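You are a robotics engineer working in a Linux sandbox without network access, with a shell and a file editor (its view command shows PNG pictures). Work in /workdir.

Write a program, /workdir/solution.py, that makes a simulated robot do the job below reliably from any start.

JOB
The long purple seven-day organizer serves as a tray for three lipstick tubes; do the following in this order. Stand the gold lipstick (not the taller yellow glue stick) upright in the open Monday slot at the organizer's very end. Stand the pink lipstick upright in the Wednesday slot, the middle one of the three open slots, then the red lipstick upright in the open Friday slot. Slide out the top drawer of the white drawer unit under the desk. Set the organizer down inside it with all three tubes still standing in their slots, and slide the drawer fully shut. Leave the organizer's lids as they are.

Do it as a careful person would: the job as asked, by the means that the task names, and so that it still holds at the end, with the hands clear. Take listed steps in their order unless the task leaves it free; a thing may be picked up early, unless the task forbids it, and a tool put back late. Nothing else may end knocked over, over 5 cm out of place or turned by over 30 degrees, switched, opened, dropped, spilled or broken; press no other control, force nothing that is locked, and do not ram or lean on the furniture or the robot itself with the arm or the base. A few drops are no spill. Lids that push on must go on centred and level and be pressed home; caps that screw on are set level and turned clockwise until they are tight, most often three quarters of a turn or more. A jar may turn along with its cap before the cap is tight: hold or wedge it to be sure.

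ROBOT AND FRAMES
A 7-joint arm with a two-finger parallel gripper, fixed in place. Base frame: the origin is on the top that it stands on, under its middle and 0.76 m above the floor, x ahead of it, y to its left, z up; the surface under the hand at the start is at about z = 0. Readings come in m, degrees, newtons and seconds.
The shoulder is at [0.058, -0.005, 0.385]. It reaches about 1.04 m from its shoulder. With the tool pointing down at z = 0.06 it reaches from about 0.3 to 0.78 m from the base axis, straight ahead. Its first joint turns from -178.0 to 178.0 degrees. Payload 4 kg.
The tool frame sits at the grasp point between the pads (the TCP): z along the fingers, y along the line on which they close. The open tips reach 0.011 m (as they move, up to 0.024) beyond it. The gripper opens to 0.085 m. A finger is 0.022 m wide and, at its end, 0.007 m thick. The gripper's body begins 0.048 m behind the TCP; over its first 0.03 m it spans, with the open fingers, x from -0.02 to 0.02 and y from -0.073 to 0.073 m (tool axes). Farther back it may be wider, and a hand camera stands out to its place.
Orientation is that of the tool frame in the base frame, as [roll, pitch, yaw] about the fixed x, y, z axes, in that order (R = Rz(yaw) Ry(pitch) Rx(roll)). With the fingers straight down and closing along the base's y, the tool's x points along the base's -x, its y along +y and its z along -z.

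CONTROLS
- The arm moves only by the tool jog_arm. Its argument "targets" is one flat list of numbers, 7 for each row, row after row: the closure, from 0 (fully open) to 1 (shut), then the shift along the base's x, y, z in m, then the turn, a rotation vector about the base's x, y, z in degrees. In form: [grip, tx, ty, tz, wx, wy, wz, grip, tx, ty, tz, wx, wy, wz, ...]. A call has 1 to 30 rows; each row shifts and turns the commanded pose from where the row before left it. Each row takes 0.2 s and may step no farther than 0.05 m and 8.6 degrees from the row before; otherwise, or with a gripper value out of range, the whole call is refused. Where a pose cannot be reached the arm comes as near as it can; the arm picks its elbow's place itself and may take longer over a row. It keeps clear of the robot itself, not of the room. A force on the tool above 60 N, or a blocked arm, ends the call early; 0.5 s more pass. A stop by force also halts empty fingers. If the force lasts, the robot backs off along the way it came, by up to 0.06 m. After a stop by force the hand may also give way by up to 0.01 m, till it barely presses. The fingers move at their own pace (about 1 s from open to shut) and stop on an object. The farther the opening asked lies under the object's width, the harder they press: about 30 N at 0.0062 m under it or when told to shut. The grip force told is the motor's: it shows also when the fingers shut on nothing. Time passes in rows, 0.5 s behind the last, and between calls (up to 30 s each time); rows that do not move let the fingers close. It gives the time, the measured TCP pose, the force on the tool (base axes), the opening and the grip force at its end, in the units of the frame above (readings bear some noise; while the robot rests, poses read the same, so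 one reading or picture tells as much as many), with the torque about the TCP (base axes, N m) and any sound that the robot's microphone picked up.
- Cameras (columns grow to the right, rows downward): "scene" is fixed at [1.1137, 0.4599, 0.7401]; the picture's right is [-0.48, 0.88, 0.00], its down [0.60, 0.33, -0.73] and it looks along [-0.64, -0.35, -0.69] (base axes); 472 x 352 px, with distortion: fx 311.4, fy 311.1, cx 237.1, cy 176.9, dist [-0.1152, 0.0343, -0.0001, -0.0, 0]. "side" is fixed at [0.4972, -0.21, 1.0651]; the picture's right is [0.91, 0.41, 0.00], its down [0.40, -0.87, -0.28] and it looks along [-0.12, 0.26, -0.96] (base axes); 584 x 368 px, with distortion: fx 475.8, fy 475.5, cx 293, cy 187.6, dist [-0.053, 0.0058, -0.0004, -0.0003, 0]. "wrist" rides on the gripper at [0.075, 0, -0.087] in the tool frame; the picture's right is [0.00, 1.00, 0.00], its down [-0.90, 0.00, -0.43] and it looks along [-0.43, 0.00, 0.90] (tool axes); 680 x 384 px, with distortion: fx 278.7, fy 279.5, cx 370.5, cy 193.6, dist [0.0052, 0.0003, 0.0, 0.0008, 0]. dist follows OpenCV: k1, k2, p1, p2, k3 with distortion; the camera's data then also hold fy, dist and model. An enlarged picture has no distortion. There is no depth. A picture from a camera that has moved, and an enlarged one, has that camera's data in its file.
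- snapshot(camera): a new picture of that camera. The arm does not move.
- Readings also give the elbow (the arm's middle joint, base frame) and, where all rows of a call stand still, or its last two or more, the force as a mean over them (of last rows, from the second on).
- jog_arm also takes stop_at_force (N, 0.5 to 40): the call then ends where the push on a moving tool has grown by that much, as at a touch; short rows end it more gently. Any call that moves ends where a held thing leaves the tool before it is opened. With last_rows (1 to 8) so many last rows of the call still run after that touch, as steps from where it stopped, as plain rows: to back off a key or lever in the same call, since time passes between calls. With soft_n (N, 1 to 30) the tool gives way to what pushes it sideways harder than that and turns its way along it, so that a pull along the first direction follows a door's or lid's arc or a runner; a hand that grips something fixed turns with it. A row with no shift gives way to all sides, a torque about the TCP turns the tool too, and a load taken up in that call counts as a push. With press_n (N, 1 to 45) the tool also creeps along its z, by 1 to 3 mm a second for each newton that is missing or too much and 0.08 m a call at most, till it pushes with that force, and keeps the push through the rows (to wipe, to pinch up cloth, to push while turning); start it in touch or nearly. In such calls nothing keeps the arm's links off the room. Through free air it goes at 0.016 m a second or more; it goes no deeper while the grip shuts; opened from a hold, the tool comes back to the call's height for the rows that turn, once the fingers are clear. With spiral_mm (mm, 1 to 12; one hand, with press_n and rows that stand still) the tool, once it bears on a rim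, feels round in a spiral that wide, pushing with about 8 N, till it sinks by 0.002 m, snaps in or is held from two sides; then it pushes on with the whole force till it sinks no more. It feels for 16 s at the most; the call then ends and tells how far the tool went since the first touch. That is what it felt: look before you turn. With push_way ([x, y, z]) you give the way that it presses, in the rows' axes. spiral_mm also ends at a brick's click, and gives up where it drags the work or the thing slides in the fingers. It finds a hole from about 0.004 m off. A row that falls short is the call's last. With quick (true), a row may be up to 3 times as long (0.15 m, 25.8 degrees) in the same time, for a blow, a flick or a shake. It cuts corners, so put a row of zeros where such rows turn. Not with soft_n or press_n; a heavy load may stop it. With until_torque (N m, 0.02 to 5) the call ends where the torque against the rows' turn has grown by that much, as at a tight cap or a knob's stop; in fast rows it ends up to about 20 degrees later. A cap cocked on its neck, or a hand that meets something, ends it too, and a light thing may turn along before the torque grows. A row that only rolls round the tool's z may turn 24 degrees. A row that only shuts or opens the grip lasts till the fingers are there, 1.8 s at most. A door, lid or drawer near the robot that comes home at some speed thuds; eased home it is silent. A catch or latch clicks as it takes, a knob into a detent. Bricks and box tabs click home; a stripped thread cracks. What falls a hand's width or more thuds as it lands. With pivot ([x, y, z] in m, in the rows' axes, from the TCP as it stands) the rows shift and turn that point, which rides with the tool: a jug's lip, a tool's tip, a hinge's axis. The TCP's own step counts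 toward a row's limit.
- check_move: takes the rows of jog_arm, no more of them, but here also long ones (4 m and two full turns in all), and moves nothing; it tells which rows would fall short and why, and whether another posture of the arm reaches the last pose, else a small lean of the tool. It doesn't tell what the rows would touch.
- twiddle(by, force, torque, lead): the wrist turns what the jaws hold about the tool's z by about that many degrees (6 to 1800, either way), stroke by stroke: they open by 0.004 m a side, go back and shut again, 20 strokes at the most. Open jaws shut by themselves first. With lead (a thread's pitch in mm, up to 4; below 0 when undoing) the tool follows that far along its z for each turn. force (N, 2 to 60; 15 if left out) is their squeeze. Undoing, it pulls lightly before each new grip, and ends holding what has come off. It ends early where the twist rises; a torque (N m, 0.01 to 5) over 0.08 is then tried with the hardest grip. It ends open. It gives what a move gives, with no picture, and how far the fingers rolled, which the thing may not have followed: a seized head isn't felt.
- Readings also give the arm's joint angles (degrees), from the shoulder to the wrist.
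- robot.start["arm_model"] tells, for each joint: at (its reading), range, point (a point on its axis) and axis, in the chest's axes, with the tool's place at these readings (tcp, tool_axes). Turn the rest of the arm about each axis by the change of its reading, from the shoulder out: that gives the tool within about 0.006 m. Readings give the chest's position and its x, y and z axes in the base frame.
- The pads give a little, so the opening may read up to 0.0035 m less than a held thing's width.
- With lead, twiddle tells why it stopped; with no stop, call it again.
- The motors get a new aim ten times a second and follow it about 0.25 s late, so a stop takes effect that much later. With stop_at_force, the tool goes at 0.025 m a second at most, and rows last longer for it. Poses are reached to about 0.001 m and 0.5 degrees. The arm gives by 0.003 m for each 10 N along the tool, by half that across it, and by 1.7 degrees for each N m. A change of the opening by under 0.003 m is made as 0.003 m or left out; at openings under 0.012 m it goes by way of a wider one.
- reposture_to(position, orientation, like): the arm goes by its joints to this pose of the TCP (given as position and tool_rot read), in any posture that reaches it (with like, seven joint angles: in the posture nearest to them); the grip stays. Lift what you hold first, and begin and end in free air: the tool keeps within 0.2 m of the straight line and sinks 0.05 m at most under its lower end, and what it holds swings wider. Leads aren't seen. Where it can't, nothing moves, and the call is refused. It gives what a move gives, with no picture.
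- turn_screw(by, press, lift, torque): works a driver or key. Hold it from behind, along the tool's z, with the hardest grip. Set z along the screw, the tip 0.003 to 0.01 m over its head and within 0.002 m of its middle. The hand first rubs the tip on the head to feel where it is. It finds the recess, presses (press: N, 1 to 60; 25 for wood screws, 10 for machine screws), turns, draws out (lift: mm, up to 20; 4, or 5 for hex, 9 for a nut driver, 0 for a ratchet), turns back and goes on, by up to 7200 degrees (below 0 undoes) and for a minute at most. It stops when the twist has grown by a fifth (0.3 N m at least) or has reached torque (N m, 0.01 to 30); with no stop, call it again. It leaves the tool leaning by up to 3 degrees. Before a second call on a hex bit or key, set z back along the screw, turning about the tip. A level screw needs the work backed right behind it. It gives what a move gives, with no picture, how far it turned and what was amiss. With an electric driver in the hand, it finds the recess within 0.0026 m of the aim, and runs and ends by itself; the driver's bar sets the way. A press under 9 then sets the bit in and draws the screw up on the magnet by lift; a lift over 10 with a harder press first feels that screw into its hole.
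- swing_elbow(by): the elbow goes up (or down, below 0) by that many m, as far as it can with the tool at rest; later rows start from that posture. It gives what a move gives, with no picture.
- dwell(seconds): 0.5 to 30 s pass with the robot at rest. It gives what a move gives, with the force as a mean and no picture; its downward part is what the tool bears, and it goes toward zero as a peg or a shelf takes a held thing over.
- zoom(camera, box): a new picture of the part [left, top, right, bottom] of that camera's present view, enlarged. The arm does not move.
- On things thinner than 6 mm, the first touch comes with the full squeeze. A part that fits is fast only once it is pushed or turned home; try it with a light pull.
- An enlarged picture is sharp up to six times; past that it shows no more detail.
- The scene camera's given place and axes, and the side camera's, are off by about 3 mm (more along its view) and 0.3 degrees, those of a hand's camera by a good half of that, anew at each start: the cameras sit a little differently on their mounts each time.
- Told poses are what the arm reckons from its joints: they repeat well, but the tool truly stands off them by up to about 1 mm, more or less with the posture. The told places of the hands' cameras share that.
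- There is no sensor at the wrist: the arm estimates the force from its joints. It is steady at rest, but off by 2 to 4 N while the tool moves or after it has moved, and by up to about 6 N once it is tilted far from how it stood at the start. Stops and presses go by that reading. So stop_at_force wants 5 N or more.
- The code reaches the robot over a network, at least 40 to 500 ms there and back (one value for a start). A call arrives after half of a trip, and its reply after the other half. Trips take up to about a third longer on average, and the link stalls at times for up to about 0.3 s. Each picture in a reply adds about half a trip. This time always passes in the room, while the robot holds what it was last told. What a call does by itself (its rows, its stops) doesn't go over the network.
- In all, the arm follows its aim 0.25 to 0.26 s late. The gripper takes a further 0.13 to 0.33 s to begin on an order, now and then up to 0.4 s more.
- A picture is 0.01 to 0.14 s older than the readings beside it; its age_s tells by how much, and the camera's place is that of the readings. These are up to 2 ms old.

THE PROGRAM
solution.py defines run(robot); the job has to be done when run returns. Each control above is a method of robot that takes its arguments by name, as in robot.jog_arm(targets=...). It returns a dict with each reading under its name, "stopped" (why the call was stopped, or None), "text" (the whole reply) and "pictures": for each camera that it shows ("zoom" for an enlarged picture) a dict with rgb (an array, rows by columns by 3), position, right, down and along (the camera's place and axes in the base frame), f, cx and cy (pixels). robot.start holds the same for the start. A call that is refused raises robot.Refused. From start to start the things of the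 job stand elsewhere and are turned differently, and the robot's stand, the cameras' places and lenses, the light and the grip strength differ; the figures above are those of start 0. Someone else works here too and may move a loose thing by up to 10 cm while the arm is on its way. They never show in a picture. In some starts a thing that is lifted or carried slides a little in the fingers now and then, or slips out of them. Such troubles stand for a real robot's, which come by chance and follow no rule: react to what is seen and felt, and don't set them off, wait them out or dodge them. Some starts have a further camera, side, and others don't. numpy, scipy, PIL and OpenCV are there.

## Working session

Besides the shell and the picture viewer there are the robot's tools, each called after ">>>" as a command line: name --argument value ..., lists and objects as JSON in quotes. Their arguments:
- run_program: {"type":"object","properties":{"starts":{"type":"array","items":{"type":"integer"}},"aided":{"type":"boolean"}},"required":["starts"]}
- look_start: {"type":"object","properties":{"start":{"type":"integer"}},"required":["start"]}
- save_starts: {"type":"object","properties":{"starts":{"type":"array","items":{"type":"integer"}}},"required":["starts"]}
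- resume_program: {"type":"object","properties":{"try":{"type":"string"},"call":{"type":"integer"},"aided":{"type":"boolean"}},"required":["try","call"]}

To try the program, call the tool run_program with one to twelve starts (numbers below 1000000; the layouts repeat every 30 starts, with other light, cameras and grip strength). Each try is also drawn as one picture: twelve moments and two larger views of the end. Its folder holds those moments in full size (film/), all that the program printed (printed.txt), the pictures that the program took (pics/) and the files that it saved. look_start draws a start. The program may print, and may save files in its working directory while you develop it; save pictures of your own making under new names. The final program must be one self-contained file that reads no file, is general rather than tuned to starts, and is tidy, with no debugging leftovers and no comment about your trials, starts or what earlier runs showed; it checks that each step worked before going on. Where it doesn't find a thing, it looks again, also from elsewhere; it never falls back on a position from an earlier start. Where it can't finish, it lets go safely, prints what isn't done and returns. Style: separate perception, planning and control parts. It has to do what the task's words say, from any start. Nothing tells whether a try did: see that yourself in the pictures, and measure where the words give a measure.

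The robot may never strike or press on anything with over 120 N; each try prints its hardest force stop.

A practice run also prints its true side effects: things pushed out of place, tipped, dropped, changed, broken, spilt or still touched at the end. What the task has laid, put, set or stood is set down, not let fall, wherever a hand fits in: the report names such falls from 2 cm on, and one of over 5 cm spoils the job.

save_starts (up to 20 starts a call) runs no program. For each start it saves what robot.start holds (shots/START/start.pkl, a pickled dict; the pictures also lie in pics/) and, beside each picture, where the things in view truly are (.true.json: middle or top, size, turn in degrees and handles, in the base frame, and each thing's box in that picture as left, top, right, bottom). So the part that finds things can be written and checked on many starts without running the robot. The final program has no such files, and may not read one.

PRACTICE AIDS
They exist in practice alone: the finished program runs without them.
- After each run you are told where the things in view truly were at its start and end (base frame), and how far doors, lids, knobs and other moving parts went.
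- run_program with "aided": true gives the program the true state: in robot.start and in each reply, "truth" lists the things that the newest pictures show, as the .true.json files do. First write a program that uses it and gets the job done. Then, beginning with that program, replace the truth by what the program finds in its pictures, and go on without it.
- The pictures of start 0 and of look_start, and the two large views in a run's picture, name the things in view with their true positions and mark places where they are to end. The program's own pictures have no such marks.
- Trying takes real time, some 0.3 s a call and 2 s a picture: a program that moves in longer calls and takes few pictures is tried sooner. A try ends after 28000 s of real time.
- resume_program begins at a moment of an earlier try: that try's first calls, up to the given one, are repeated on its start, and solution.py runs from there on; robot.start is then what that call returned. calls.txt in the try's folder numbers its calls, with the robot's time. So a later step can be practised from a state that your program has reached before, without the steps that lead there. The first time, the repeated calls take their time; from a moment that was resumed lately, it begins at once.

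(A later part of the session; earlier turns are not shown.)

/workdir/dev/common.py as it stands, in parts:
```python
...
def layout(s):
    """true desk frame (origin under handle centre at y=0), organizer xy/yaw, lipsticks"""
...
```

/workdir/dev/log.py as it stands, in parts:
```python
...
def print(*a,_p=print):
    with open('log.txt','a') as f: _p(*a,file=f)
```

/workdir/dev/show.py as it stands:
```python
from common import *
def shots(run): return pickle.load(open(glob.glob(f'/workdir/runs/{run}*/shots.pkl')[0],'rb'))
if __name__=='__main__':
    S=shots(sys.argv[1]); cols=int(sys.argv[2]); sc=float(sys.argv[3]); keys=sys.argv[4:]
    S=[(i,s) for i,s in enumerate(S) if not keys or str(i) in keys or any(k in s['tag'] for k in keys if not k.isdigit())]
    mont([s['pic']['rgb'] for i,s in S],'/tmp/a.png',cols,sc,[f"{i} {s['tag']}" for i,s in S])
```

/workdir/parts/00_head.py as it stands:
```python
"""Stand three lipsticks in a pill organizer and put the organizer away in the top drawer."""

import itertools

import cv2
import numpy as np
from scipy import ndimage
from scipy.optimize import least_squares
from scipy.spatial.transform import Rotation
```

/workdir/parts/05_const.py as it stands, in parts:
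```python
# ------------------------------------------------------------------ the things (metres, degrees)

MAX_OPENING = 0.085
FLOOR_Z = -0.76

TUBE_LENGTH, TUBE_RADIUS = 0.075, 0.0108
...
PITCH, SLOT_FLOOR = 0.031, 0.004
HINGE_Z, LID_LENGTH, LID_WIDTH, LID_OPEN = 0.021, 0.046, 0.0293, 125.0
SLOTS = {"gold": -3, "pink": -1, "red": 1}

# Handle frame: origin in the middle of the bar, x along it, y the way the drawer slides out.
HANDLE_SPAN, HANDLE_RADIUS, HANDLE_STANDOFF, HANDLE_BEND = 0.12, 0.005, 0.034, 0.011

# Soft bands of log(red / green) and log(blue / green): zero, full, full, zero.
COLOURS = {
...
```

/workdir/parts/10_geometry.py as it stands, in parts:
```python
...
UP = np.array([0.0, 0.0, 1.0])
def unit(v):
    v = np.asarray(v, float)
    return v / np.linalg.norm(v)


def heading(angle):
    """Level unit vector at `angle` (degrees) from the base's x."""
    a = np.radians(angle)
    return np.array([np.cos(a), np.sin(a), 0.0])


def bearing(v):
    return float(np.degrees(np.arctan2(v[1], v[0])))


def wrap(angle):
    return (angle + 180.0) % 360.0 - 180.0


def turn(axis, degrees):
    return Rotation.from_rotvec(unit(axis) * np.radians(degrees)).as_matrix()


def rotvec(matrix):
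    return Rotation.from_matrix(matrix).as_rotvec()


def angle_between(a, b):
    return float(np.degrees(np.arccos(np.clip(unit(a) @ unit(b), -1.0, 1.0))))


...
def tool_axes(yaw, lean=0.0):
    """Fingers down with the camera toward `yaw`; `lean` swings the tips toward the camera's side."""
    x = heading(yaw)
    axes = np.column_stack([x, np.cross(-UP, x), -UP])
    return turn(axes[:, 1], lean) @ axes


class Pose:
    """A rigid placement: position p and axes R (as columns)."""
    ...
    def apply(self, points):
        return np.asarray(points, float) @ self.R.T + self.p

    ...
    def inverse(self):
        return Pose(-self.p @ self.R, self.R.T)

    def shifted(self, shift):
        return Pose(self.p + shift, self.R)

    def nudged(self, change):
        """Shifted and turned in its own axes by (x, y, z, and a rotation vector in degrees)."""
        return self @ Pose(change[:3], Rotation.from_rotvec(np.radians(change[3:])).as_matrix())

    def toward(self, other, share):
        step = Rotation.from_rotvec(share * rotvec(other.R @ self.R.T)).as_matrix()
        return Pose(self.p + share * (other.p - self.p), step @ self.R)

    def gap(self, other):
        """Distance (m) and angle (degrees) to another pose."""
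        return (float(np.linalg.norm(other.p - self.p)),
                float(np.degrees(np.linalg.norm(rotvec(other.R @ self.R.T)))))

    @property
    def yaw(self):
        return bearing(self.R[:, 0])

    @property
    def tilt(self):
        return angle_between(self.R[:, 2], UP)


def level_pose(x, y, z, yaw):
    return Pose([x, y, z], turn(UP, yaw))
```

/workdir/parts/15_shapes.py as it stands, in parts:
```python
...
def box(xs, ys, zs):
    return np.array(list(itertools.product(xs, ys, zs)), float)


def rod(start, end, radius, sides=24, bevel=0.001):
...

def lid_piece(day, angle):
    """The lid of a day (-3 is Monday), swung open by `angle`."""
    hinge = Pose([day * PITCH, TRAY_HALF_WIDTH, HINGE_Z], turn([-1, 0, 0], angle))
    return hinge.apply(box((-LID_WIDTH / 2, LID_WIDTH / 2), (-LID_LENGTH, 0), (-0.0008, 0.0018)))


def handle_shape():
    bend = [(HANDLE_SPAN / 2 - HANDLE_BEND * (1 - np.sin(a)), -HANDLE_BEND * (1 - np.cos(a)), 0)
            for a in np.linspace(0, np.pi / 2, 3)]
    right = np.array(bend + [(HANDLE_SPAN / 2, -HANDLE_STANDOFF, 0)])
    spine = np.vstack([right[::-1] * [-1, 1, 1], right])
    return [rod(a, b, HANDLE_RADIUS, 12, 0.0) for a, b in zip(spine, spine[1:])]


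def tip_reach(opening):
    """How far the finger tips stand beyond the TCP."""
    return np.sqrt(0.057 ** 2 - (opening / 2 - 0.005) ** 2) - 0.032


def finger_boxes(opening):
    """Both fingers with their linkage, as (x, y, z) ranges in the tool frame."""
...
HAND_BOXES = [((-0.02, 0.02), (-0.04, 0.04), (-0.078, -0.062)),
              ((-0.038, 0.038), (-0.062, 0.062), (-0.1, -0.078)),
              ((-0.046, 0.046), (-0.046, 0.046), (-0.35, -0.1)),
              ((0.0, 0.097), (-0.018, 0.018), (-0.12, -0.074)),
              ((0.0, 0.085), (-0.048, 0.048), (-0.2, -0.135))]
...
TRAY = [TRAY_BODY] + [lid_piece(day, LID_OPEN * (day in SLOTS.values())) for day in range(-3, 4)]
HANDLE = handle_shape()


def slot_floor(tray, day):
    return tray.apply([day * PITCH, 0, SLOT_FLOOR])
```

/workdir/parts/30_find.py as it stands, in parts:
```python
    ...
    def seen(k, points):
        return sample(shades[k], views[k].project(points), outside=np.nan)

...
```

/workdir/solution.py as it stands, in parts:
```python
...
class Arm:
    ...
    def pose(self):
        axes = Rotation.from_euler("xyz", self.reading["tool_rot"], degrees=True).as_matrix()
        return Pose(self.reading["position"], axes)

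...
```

```bash
cd /workdir && python3 - <<'P'
s=open('parts/05_const.py').read()
s=s.replace('''# ------------------------------------------------------------------ the things (metres, degrees)

MAX_OPENING = 0.085
FLOOR_Z = -0.76
''','''# ------------------------------------------------------------------ the robot and the things (metres, degrees)

MAX_OPENING, FINGER_WIDTH = 0.085, 0.022
CAMERA_PLACE = np.array([0.075, 0.0, -0.087])
SHOULDER_OUT, SHOULDER_Z, WRIST_REACH, WRIST_TO_TCP = 0.058, 0.385, 0.725, 0.31
FLOOR_Z = -0.76
''')
s=s.replace('''SLOTS = {"gold": -3, "pink": -1, "red": 1}
''','''SLOTS = {"gold": -3, "pink": -1, "red": 1}
THURSDAY = 0
''')
s=s.replace('''HANDLE_SPAN, HANDLE_RADIUS, HANDLE_STANDOFF, HANDLE_BEND = 0.12, 0.005, 0.034, 0.011
''','''HANDLE_SPAN, HANDLE_RADIUS, HANDLE_STANDOFF, HANDLE_BEND = 0.12, 0.005, 0.034, 0.011
FRONT_THICKNESS, RIM_Z, DRAWER_FLOOR_Z, DRAWER_HALF_WIDTH = 0.0255, 0.074, -0.068, 0.235
''')
open('parts/05_const.py','w').write(s)

s=open('parts/10_geometry.py').read()
s=s.replace('''def rotvec(matrix):''','''def turn_onto(a, b):
    """The smallest turn that takes the direction a to b."""
    return Rotation.align_vectors([b], [a])[0].as_matrix()


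def rotvec(matrix):''')
s=s.replace('''    @property
    def tilt(self):''','''    @property
    def roll(self):
        """For a tool pose: the yaw as the arm's last joint feels it."""
        return wrap(self.yaw - bearing(self.p))

    @property
    def tilt(self):''')
open('parts/10_geometry.py','w').write(s)

s=open('parts/15_shapes.py').read()
s=s.replace('''def lid_piece(day, angle):''','''def dotted(corners, spacing=0.005):
    """Points that fill a box."""
    edges = corners[[4, 2, 1]] - corners[0]
    return corners[0] + box(*(np.linspace(0, 1, int(np.linalg.norm(edge) / spacing) + 2) for edge in edges)) @ edges


def lid_piece(day, angle):''')
s=s.replace('''HANDLE = handle_shape()
''','''HANDLE = handle_shape()
TUBE_POINTS = np.vstack([rod((0, 0, z), (0, 0, z + 0.005), TUBE_RADIUS, 12, 0.0)[::2] for z in np.linspace(0, 0.07, 8)])
TRAY_POINTS = np.vstack([dotted(piece) for piece in TRAY])
''')
open('parts/15_shapes.py','w').write(s)
P
cat > parts/40_world.py <<'P'
# ------------------------------------------------------------------ planning: what is known of the work place

def along_edge(edge):
    """The direction along a front edge that leads away from the robot."""
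    return edge.R[:, 0] * np.sign(edge.R[:, 0] @ edge.p)


class Drawer:
    """The top drawer, placed by where its handle is when it is shut."""

    def __init__(self, handle):
        self.shut = handle
        self.along, self.out = along_edge(handle), handle.R[:, 1]
        self.floor = handle.p[2] + DRAWER_FLOOR_Z
        self.pulled = 0.0

    def at(self, along, out, up):
        """A point given from the middle of the handle as it stands now."""
        return self.shut.p + along * self.along + (out + self.pulled) * self.out + up * UP

    def walls(self):
        ends, heights = (-DRAWER_HALF_WIDTH, DRAWER_HALF_WIDTH), (DRAWER_FLOOR_Z, RIM_Z)
        front = box(ends, (-HANDLE_STANDOFF - FRONT_THICKNESS, -HANDLE_STANDOFF), heights)
        sides = [box((end, end * 1.05), (-0.4, -HANDLE_STANDOFF), heights) for end in ends]
        handle = self.shut.shifted(self.pulled * self.out)
        return handle.apply(np.vstack([dotted(wall, 0.015) for wall in [front] + sides]))


class World:
    """Where the things were last seen."""

    def __init__(self):
        self.tray = self.edge = self.drawer = None
        self.loose = {}
        self.seated = {}
        self.clutter = np.zeros((0, 3))

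    @property
    def stowed(self):
        return self.tray.p[2] < -0.05

    def tubes(self):
        """The pose of each tube that isn't in the hand; seated ones ride with the organizer."""
        return {**self.loose, **{colour: self.tray @ tube for colour, tube in self.seated.items()}}

    def levels(self):
        return [0.0] + ([self.drawer.floor] if self.drawer and self.drawer.pulled > 0.1 else [])

    def ground(self, points):
        """The height of what lies under the points: the desk's top, or beyond its edge the lowest level."""
        lowest = self.drawer.floor if self.drawer else FLOOR_Z
        return np.where(self.edge.local(points)[..., 1] < 0, 0.0, lowest) if self.edge else 0.0

    def room(self, without=None):
        """The obstacles for the hand, leaving out the tube of one colour or the loaded "tray"."""
        tubes = self.loose if without == "tray" else self.tubes()
        solid = [tube.apply(TUBE_POINTS) for colour, tube in tubes.items() if colour != without]
        if self.tray and without != "tray":
            solid.append(self.tray.apply(TRAY_POINTS))
        if self.drawer:
            solid.append(self.drawer.walls())
        return Room(np.vstack(solid + [np.zeros((0, 3))]), self.clutter, self.ground)


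def hand_boxes(opening, load=None):
    """The hand's boxes in the tool frame, and one more around the points of a load."""
    around_load = [] if load is None else [np.column_stack([load.min(0), load.max(0)])]
    return np.array(finger_boxes(opening) + HAND_BOXES + around_load)


class Room:
    """What the hand keeps clear of: the ground, solid points, and clutter that may or may not be there."""

    def __init__(self, solid, clutter, ground):
        self.solid, self.clutter, self.ground = solid, clutter, ground

    @staticmethod
    def _gaps(tool, boxes, points):
        local = tool.local(points)
        local = local[np.all((local > boxes[..., 0].min(0) - 0.03) & (local < boxes[..., 1].max(0) + 0.03), 1)]
        outside = np.maximum(boxes[:, None, :, 0] - local, local - boxes[:, None, :, 1]).clip(0)
        return np.sqrt((outside ** 2).sum(2).min(0))

    def risk(self, tools, boxes, margin=0.012):
        """0 if the boxes have the margin to spare in all the poses, infinite if they would touch something."""
        corners = np.vstack([box(*ranges) for ranges in boxes])
        least, crowd = margin, 0
        for tool in tools:
            points = tool.apply(corners)
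            least = self._gaps(tool, boxes, self.solid).min(initial=least)
            if least < 0.001 or np.any(points[:, 2] < self.ground(points)):
                return np.inf
            crowd = max(crowd, np.sum(self._gaps(tool, boxes, self.clutter) < margin))
        return 6.0 * (1 - least / margin) ** 2 + 0.5 * np.sqrt(crowd)
P
cat > parts/45_plan.py <<'P'
# ------------------------------------------------------------------ planning: poses and routes

GRIP_HEIGHT = 0.046
TUBE_OPENINGS = {0.05: 0.0, 0.04: 0.3, 0.033: 1.0}
TRAY_OPENING, TRAY_GRIP_WIDTH = 0.066, 0.046


def strain(tool):
    """How awkward a pose is for the arm; infinite out of its range."""
    wrist = tool.apply([0, 0, -WRIST_TO_TCP])
    span = np.hypot(np.hypot(*wrist[:2]) - SHOULDER_OUT, wrist[2] - SHOULDER_Z)
    if span > WRIST_REACH or abs(tool.roll) > 145:
        return np.inf
    return 50 * max(0.0, span - WRIST_REACH + 0.025) + (tool.roll / 130) ** 4


def ranked(options):
    """The plans of (cost, plan) pairs that can be done, cheapest first."""
    return [plan for cost, plan in sorted(options, key=lambda option: option[0]) if np.isfinite(cost)]


def descent(tool):
    return [tool.shifted(height * UP) for height in (0.0, 0.015, 0.035, 0.06)]


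def between(here, goal, share):
    """A pose on the straight way; the hand turns the way round that keeps the last joint in range."""
    spin = goal.roll - here.roll + wrap(bearing(goal.p) - bearing(here.p))
    part = here.toward(Pose(goal.p, turn(UP, -spin) @ goal.R), share)
    return Pose(part.p, turn(UP, share * spin) @ part.R)


def route(room, here, goal, boxes):
    """Waypoints up, across and down, crossing as low as leaves room to spare."""
    options = []
    for z in max(here.p[2], goal.p[2]) + np.arange(0.0, 0.45, 0.02):
        first, second = (Pose([*pose.p[:2], z], pose.R) for pose in (here, goal))
        distance, angle = first.gap(second)
        shares = np.linspace(0, 1, 3 + int(distance / 0.02 + angle / 10))
        risk = room.risk([between(first, second, share) for share in shares], boxes, margin=0.025)
        options.append((risk + 25 * z, [first, second, goal]))
        if risk == 0 or z > 0.3:
            break
    return min(options, key=lambda option: option[0])[1]


def camera_at(eye, yaw, lean=0.0):
    """The tool pose that puts the hand's camera at a point."""
    axes = tool_axes(yaw, lean)
    return Pose(eye - axes @ CAMERA_PLACE, axes)


def lookouts(focus):
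    """Tool poses high over the desk, far enough apart to tell depth."""
    way, radius = bearing(focus), np.clip(np.hypot(*focus[:2]), 0.55, 0.7)
    return [camera_at((radius + ahead) * heading(way) + aside * heading(way + 90) + 0.42 * UP, way, 20.0)
            for ahead, aside in ((-0.02, 0.1), (-0.04, -0.1), (-0.2, 0.0))]


def close_views(point, yaws, height=0.15):
    """Tool poses that show a point from near by, best first."""
    tools = [(lean / 15, camera_at(point + (0.04 - 0.006 * lean) * heading(yaw) + (height + 0.09) * UP, yaw, lean))
             for yaw in yaws for lean in (0, 15, 30)]
    return ranked((cost + strain(tool), tool) for cost, tool in tools)


def tube_grips(room, tube, slot):
    """(tool pose, opening) pairs for a tube, best first. Those that can go on to the slot are preferred."""
    axis, options = tube.R[:, 2], []
    tips = box((-FINGER_WIDTH / 2, FINGER_WIDTH / 2), (-0.025, 0.025), [tip_reach(2 * TUBE_RADIUS)])
    for angle, swing in itertools.product(range(0, 360, 15), (0, 15, -15, 30, -30, 45, -45, 60, 90, -90)):
        y = turn(axis, angle) @ tube.R[:, 1]
        z = turn(y, swing) @ -axis
        if abs(y[2]) > 0.2 or angle_between(z, -UP) > (50 if tube.tilt > 50 else 35):
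            continue
        tool = Pose(tube.apply([0, 0, GRIP_HEIGHT]) - 0.012 * z, np.column_stack([np.cross(y, z), y, z]))
        tool = tool.shifted(max(0.0, room.ground(tool.p) + 0.002 - tool.apply(tips)[:, 2].min()) * UP)
        at_slot = Pose(slot + 0.1 * UP, tool_axes(bearing(slot), abs(swing)))
        cost = strain(tool) + min(strain(at_slot), 8.0) + (abs(swing) / 15) + (swing / 45) ** 4
        for opening, tightness in TUBE_OPENINGS.items() if np.isfinite(cost) else ():
            risk = room.risk(descent(tool), hand_boxes(opening))
            options.append((cost + tightness + risk, (tool, opening)))
            if risk == 0:
                break
    return ranked(options)


def standing(tool, grip, foot):
    """The tool pose that holds the tube upright with its foot at a point; `grip` is the tube in the tool frame."""
    tube = tool @ grip
    return Pose(foot, tube.R if tube.tilt < 4 else turn_onto(tube.R[:, 2], UP) @ tube.R) @ grip.inverse()


def set_downs(room, tool, point, liking):
    """(cost, (tool pose, opening)) for each turn of a releasing pose about the upright through a point."""
    options = []
    for angle in range(0, 360, 15):
        turned = Pose(point, turn(UP, angle)) @ tool.shifted(-point)
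        cost = strain(turned) + liking(turned)
        for opening in (0.04, 0.033) if np.isfinite(cost) else ():
            risk = room.risk(descent(turned), hand_boxes(opening))
            options.append((cost + TUBE_OPENINGS[opening] + risk, (turned, opening)))
    return options


def slot_poses(room, tool, grip, tray, day):
    """Ways to stand the held tube in a slot. The camera sees the organizer best from its long side."""
    foot = slot_floor(tray, day)
    return ranked(set_downs(room, standing(tool, grip, foot), foot, lambda pose: abs(pose.R[:, 0] @ tray.R[:, 0])))


def free_spots(room, edge, near):
    """A few places on the desk's top with much free space around them."""
    steps = np.arange(-0.3, 0.301, 0.03)
    spots = near * [1, 1, 0] + box(steps, steps, [0.0])
    spots = spots[(edge.local(spots)[:, 1] < -0.08) & (abs(np.linalg.norm(spots, axis=1) - 0.53) < 0.15)]
    space = cKDTree(np.vstack([room.solid, room.clutter])).query(spots + 0.02 * UP)[0]
    costs = np.linalg.norm(spots - near * [1, 1, 0], axis=1) - 6 * np.minimum(space, 0.09)
    return spots[np.argsort(np.where(space > 0.03, costs, np.inf))[:6]]


def aside_poses(room, edge, tool, grip):
    """Ways to put the held tube on the desk for a better grip: standing, or else lying with its cap inward."""
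    tube, stand, lay = tool @ grip, [], []
    for spot in free_spots(room, edge, tool.p):
        stand += set_downs(room, standing(tool, grip, spot), spot, lambda pose: 0.0)
        if tube.tilt > 50:
            level = Pose(spot + TUBE_RADIUS * UP, turn_onto(tube.R[:, 2], tube.R[:, 2] * [1, 1, 0]) @ tube.R)
            flat = level.nudged([0, 0, -TUBE_LENGTH / 2, 0, 0, 0]) @ grip.inverse()
            lay += set_downs(room, flat.shifted(0.002 * UP), spot, lambda pose: 2 * (pose @ grip).R[:, 2] @ unit(spot))
    return ranked(stand)[:10] + ranked(lay)[:10]


def tray_grips(room, tray):
    """Tool poses that straddle the organizer at its middle, between two tubes and two open lids."""
    tools = [Pose(tray.apply([0, -0.002, 0.024]), tool_axes(tray.yaw + flip)) for flip in (0, 180)]
    return ranked((strain(tool) + abs(tool.roll) / 90 + room.risk(descent(tool), hand_boxes(TRAY_OPENING)), tool)
                  for tool in tools)


def lid_press(tray, tool):
    """Waypoints on which one open finger's tip sweeps the Thursday lid shut."""
    axes = tool_axes(min((tray.yaw, tray.yaw + 180), key=lambda yaw: abs(wrap(yaw - tool.yaw))))
    return [Pose(tray.apply([0, y + TRAY_OPENING / 2, z + tip_reach(TRAY_OPENING)]), axes)
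            for y, z in ((-0.005, 0.1), (-0.005, 0.064), (-0.013, 0.05), (-0.013, 0.019))]


def handle_grip(drawer):
    """The pose that holds the handle with the hand slanting along the desk, and the way to back off from it."""
    z = -np.cos(np.radians(44)) * drawer.out - np.sin(np.radians(44)) * UP
    y = np.cross(z, drawer.along)
    axes = turn(y, 54) @ np.column_stack([drawer.along, y, z])
    return Pose(drawer.at(-0.025, 0, 0) - 0.008 * axes[:, 2], axes), -0.06 * z - 0.02 * drawer.along


def rim_grip(drawer):
    """The pose that holds the drawer's front by its upper rim, and the way to back off from it."""
    point = drawer.at(-0.13, -HANDLE_STANDOFF - FRONT_THICKNESS / 2, RIM_Z - 0.002)
    return Pose(point, tool_axes(bearing(drawer.along), 20)), 0.05 * UP


def drawer_spots(drawer):
    """Poses for the organizer on the open drawer's floor, best first."""
    return [Pose(drawer.at(along, out, DRAWER_FLOOR_Z), turn(UP, bearing(drawer.along)))
            for along in (-0.1, -0.05, 0.0, 0.05) for out in (-0.175, -0.155)]
P
sed -i 's/^from scipy.spatial.transform import Rotation/from scipy.spatial import cKDTree\nfrom scipy.spatial.transform import Rotation/' parts/00_head.py
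cd dev && cat > p1.py <<'P'
from viz import *
import time
for s in map(int,sys.argv[1:] or range(30)):
    Y=layout(s); W=World(); W.tray=level_pose(*Y['org'][:2],0,Y['yaw']); W.edge=Pose(Y['origin']+0.137*Y['out'],turn(UP,bearing(Y['along'])))
    W.loose={n:Pose(p) for n,p in Y['tubes'].items()}; out=[]; t=time.time()
    for n,d in SLOTS.items():
        room=W.room(n); G=tube_grips(room,W.loose[n],slot_floor(W.tray,d))
        if not G: out.append('NO GRIP'); break
        tool,op=G[0]; grip=tool.inverse()@W.loose.pop(n)
        S=slot_poses(room,tool,grip,W.tray,d)
        if not S: out.append('NO SLOT'); break
        t2,op2=S[0]
        R=route(room,tool.shifted(0.03*UP),t2.shifted(0.09*UP),hand_boxes(0.0216,grip.apply(TUBE_POINTS)))
        out.append(f"r{tool.roll:.0f} l{180-tool.tilt:.0f} o{op} k{room.risk(descent(tool),hand_boxes(op)):.1f} > r{t2.roll:.0f} y{wrap(t2.yaw-W.tray.yaw):.0f} o{op2} k{room.risk(descent(t2),hand_boxes(op2)):.1f} z{R[0].p[2]:.2f}")
        W.seated[n]=Pose([d*PITCH,0,SLOT_FLOOR])
    W.drawer=Drawer(Pose(Y['handle']+0.004*Y['out'],W.edge.R)); W.drawer.pulled=0.145
    g=rim_grip(W.drawer)[0]; room=W.room(); room.solid=W.tray.apply(TRAY_POINTS)
    print(s,' | '.join(out),len(tray_grips(W.room('tray'),W.tray)),round(room.risk(descent(g),hand_boxes(0.045)),1),round(strain(handle_grip(W.drawer)[0]),2),round(time.time()-t,1))
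P
python3 p1.py
```

```text
0 r7 l0 o0.05 k0.0 > r-64 y-84 o0.04 k0.0 z0.15 | r6 l0 o0.05 k0.0 > r84 y66 o0.04 k1.5 z0.15 | r-6 l0 o0.05 k0.0 > r82 y66 o0.04 k1.5 z0.17 1 0.0 0.0 0.7
1 r6 l0 o0.05 k0.0 > r65 y88 o0.04 k0.0 z0.15 | r5 l0 o0.05 k0.0 > r37 y58 o0.04 k1.3 z0.15 | r-5 l0 o0.05 k0.0 > r39 y58 o0.04 k1.3 z0.17 1 0.0 0.21 0.6
2 r6 l0 o0.05 k0.0 > r82 y83 o0.04 k0.0 z0.15 | r6 l0 o0.05 k0.0 > r-68 y-67 o0.04 k1.5 z0.15 | r-5 l0 o0.05 k0.0 > r-68 y-67 o0.04 k1.5 z0.17 1 0.0 0.0 0.7
3 r7 l0 o0.05 k0.0 > r51 y82 o0.04 k0.0 z0.15 | r6 l0 o0.05 k0.0 > r39 y67 o0.04 k1.5 z0.15 | r-6 l0 o0.05 k0.0 > r42 y67 o0.04 k1.5 z0.17 1 0.0 0.0 0.7
4 r6 l0 o0.05 k0.0 > r-68 y93 o0.04 k0.0 z0.15 | r6 l0 o0.05 k0.0 > r-36 y123 o0.04 k1.2 z0.15 | r-5 l0 o0.05 k0.0 > r-34 y123 o0.04 k1.2 z0.15 1 0.0 0.0 0.8
5 r6 l0 o0.05 k0.0 > r68 y80 o0.04 k0.0 z0.15 | r5 l0 o0.05 k0.0 > r54 y65 o0.04 k1.4 z0.15 | r-5 l0 o0.05 k0.0 > r55 y65 o0.04 k1.4 z0.17 1 0.0 0.21 0.9
6 r6 l0 o0.05 k0.0 > r-24 y93 o0.04 k0.0 z0.15 | r5 l0 o0.05 k0.0 > r10 y123 o0.04 k1.2 z0.15 | r-5 l0 o0.05 k0.0 > r15 y123 o0.04 k1.2 z0.15 2 0.0 0.21 0.7
7 r6 l0 o0.05 k0.0 > r69 y91 o0.04 k0.0 z0.15 | r6 l0 o0.05 k0.0 > r41 y61 o0.04 k1.5 z0.15 | r-5 l0 o0.05 k0.0 > r43 y61 o0.04 k1.5 z0.17 1 0.0 0.0 0.7
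8 r6 l0 o0.05 k0.0 > r4 y97 o0.04 k0.0 z0.15 | r-24 l0 o0.05 k0.0 > r-19 y67 o0.04 k1.5 z0.15 | r-5 l0 o0.05 k0.0 > r-12 y67 o0.04 k1.5 z0.15 2 0.0 0.0 1.0
9 r6 l0 o0.05 k0.0 > r-81 y93 o0.04 k0.0 z0.15 | r6 l0 o0.05 k0.0 > r-50 y123 o0.04 k1.2 z0.15 | r-5 l0 o0.05 k0.0 > r-49 y123 o0.04 k1.2 z0.15 1 0.0 0.0 0.8
10 r7 l0 o0.05 k0.0 > r-83 y93 o0.04 k0.0 z0.15 | r6 l0 o0.05 k0.0 > r-53 y123 o0.04 k1.2 z0.15 | r-6 l0 o0.05 k0.0 > r-52 y123 o0.04 k1.2 z0.15 1 0.0 0.0 0.6
11 r6 l0 o0.05 k0.0 > r71 y90 o0.04 k0.0 z0.15 | r6 l0 o0.05 k0.0 > r43 y60 o0.04 k1.5 z0.15 | r-5 l0 o0.05 k0.0 > r44 y60 o0.04 k1.5 z0.17 1 0.0 0.0 0.7
12 r7 l0 o0.05 k0.0 > r49 y88 o0.04 k0.0 z0.15 | r6 l0 o0.05 k0.0 > r23 y58 o0.04 k1.3 z0.15 | r-6 l0 o0.05 k0.0 > r26 y58 o0.04 k1.3 z0.17 1 0.0 0.0 0.6
13 r6 l0 o0.05 k0.0 > r-79 y-77 o0.04 k0.4 z0.15 | r6 l0 o0.05 k0.0 > r56 y58 o0.04 k1.3 z0.15 | r-5 l0 o0.05 k0.0 > r57 y58 o0.04 k1.3 z0.17 1 0.0 0.0 0.9
14 r6 l0 o0.05 k0.0 > r65 y95 o0.04 k0.0 z0.15 | r6 l0 o0.05 k0.0 > r38 y65 o0.04 k1.4 z0.15 | r-5 l0 o0.05 k0.0 > r40 y65 o0.04 k1.4 z0.17 1 0.0 0.0 0.5
15 r6 l0 o0.05 k0.0 > r71 y-92 o0.04 k0.0 z0.15 | r6 l0 o0.05 k0.0 > r39 y-122 o0.04 k1.3 z0.15 | r-5 l0 o0.05 k0.0 > r37 y-122 o0.04 k1.3 z0.15 1 0.0 0.0 0.6
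16 r7 l0 o0.05 k0.0 > r-70 y88 o0.04 k0.0 z0.15 | r6 l0 o0.05 k0.0 > r-37 y118 o0.04 k1.5 z0.15 | r-6 l0 o0.05 k0.0 > r-34 y118 o0.04 k1.5 z0.15 1 0.0 0.0 0.8
17 r7 l0 o0.05 k0.0 > r81 y82 o0.04 k0.0 z0.15 | r6 l0 o0.05 k0.0 > r66 y67 o0.04 k1.5 z0.15 | r-5 l0 o0.05 k0.0 > r66 y67 o0.04 k1.5 z0.17 1 0.0 0.0 0.7
18 r6 l0 o0.05 k0.0 > r63 y88 o0.04 k0.0 z0.15 | r6 l0 o0.05 k0.0 > r36 y58 o0.04 k1.3 z0.15 | r-5 l0 o0.05 k0.0 > r38 y58 o0.04 k1.3 z0.17 1 0.0 0.0 0.6
19 r6 l0 o0.05 k0.0 > r-75 y-91 o0.04 k0.0 z0.15 | r5 l0 o0.05 k0.0 > r-47 y-61 o0.04 k1.5 z0.15 | r-5 l0 o0.05 k0.0 > r-48 y-61 o0.04 k1.5 z0.17 1 0.0 0.21 0.9
20 r6 l0 o0.05 k0.0 > r-10 y-97 o0.04 k0.0 z0.15 | r20 l0 o0.05 k0.0 > r15 y-67 o0.04 k1.5 z0.15 | r-5 l0 o0.05 k0.0 > r10 y-67 o0.04 k1.5 z0.15 2 0.0 0.21 0.8
21 r7 l0 o0.05 k0.0 > r60 y-87 o0.04 k0.0 z0.15 | r6 l0 o0.05 k0.0 > r27 y-117 o0.04 k1.5 z0.15 | r-6 l0 o0.05 k0.0 > r83 y-57 o0.04 k1.2 z0.15 2 0.0 0.0 0.6
22 r6 l0 o0.05 k0.0 > r-29 y84 o0.04 k0.0 z0.15 | r6 l0 o0.05 k0.0 > r7 y114 o0.04 k1.5 z0.15 | r-5 l0 o0.05 k0.0 > r13 y114 o0.04 k1.5 z0.15 2 0.0 0.0 0.8
23 r6 l0 o0.05 k0.0 > r79 y91 o0.04 k0.0 z0.15 | r5 l0 o0.05 k0.0 > r50 y61 o0.04 k1.5 z0.15 | r-5 l0 o0.05 k0.0 > r51 y61 o0.04 k1.5 z0.17 1 0.0 0.21 0.6
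24 r7 l0 o0.05 k0.0 > r71 y-87 o0.04 k0.0 z0.15 | r6 l0 o0.05 k0.0 > r-82 y123 o0.04 k1.2 z0.15 | r-6 l0 o0.05 k0.0 > r-84 y123 o0.04 k1.2 z0.15 1 0.0 0.0 0.7
25 r7 l0 o0.05 k0.0 > r-74 y-90 o0.04 k0.0 z0.15 | r6 l0 o0.05 k0.0 > r-46 y-60 o0.04 k1.5 z0.15 | r-6 l0 o0.05 k0.0 > r-48 y-60 o0.04 k1.5 z0.17 1 0.0 0.0 0.9
26 r6 l0 o0.05 k0.0 > r48 y90 o0.04 k0.0 z0.15 | r6 l0 o0.05 k0.0 > r52 y90 o0.04 k1.9 z0.15 | r-5 l0 o0.05 k0.0 > r55 y90 o0.04 k1.9 z0.15 2 0.0 0.0 0.6
27 r6 l0 o0.05 k0.0 > r56 y-96 o0.04 k0.0 z0.15 | r6 l0 o0.05 k0.0 > r83 y-66 o0.04 k1.5 z0.15 | r-5 l0 o0.05 k0.0 > r79 y-66 o0.04 k1.5 z0.15 1 0.0 0.0 0.7
28 r6 l0 o0.05 k0.0 > r-55 y97 o0.04 k0.0 z0.15 | r6 l0 o0.05 k0.0 > r-83 y67 o0.04 k1.5 z0.15 | r-5 l0 o0.05 k0.0 > r-80 y67 o0.04 k1.5 z0.15 1 0.0 0.0 0.6
29 r6 l0 o0.05 k0.0 > r-74 y-89 o0.04 k0.0 z0.15 | r-24 l0 o0.05 k0.0 > r-46 y-59 o0.04 k1.4 z0.15 | r-5 l0 o0.05 k0.0 > r-47 y-59 o0.04 k1.4 z0.17 1 0.0 0.0 0.8
```

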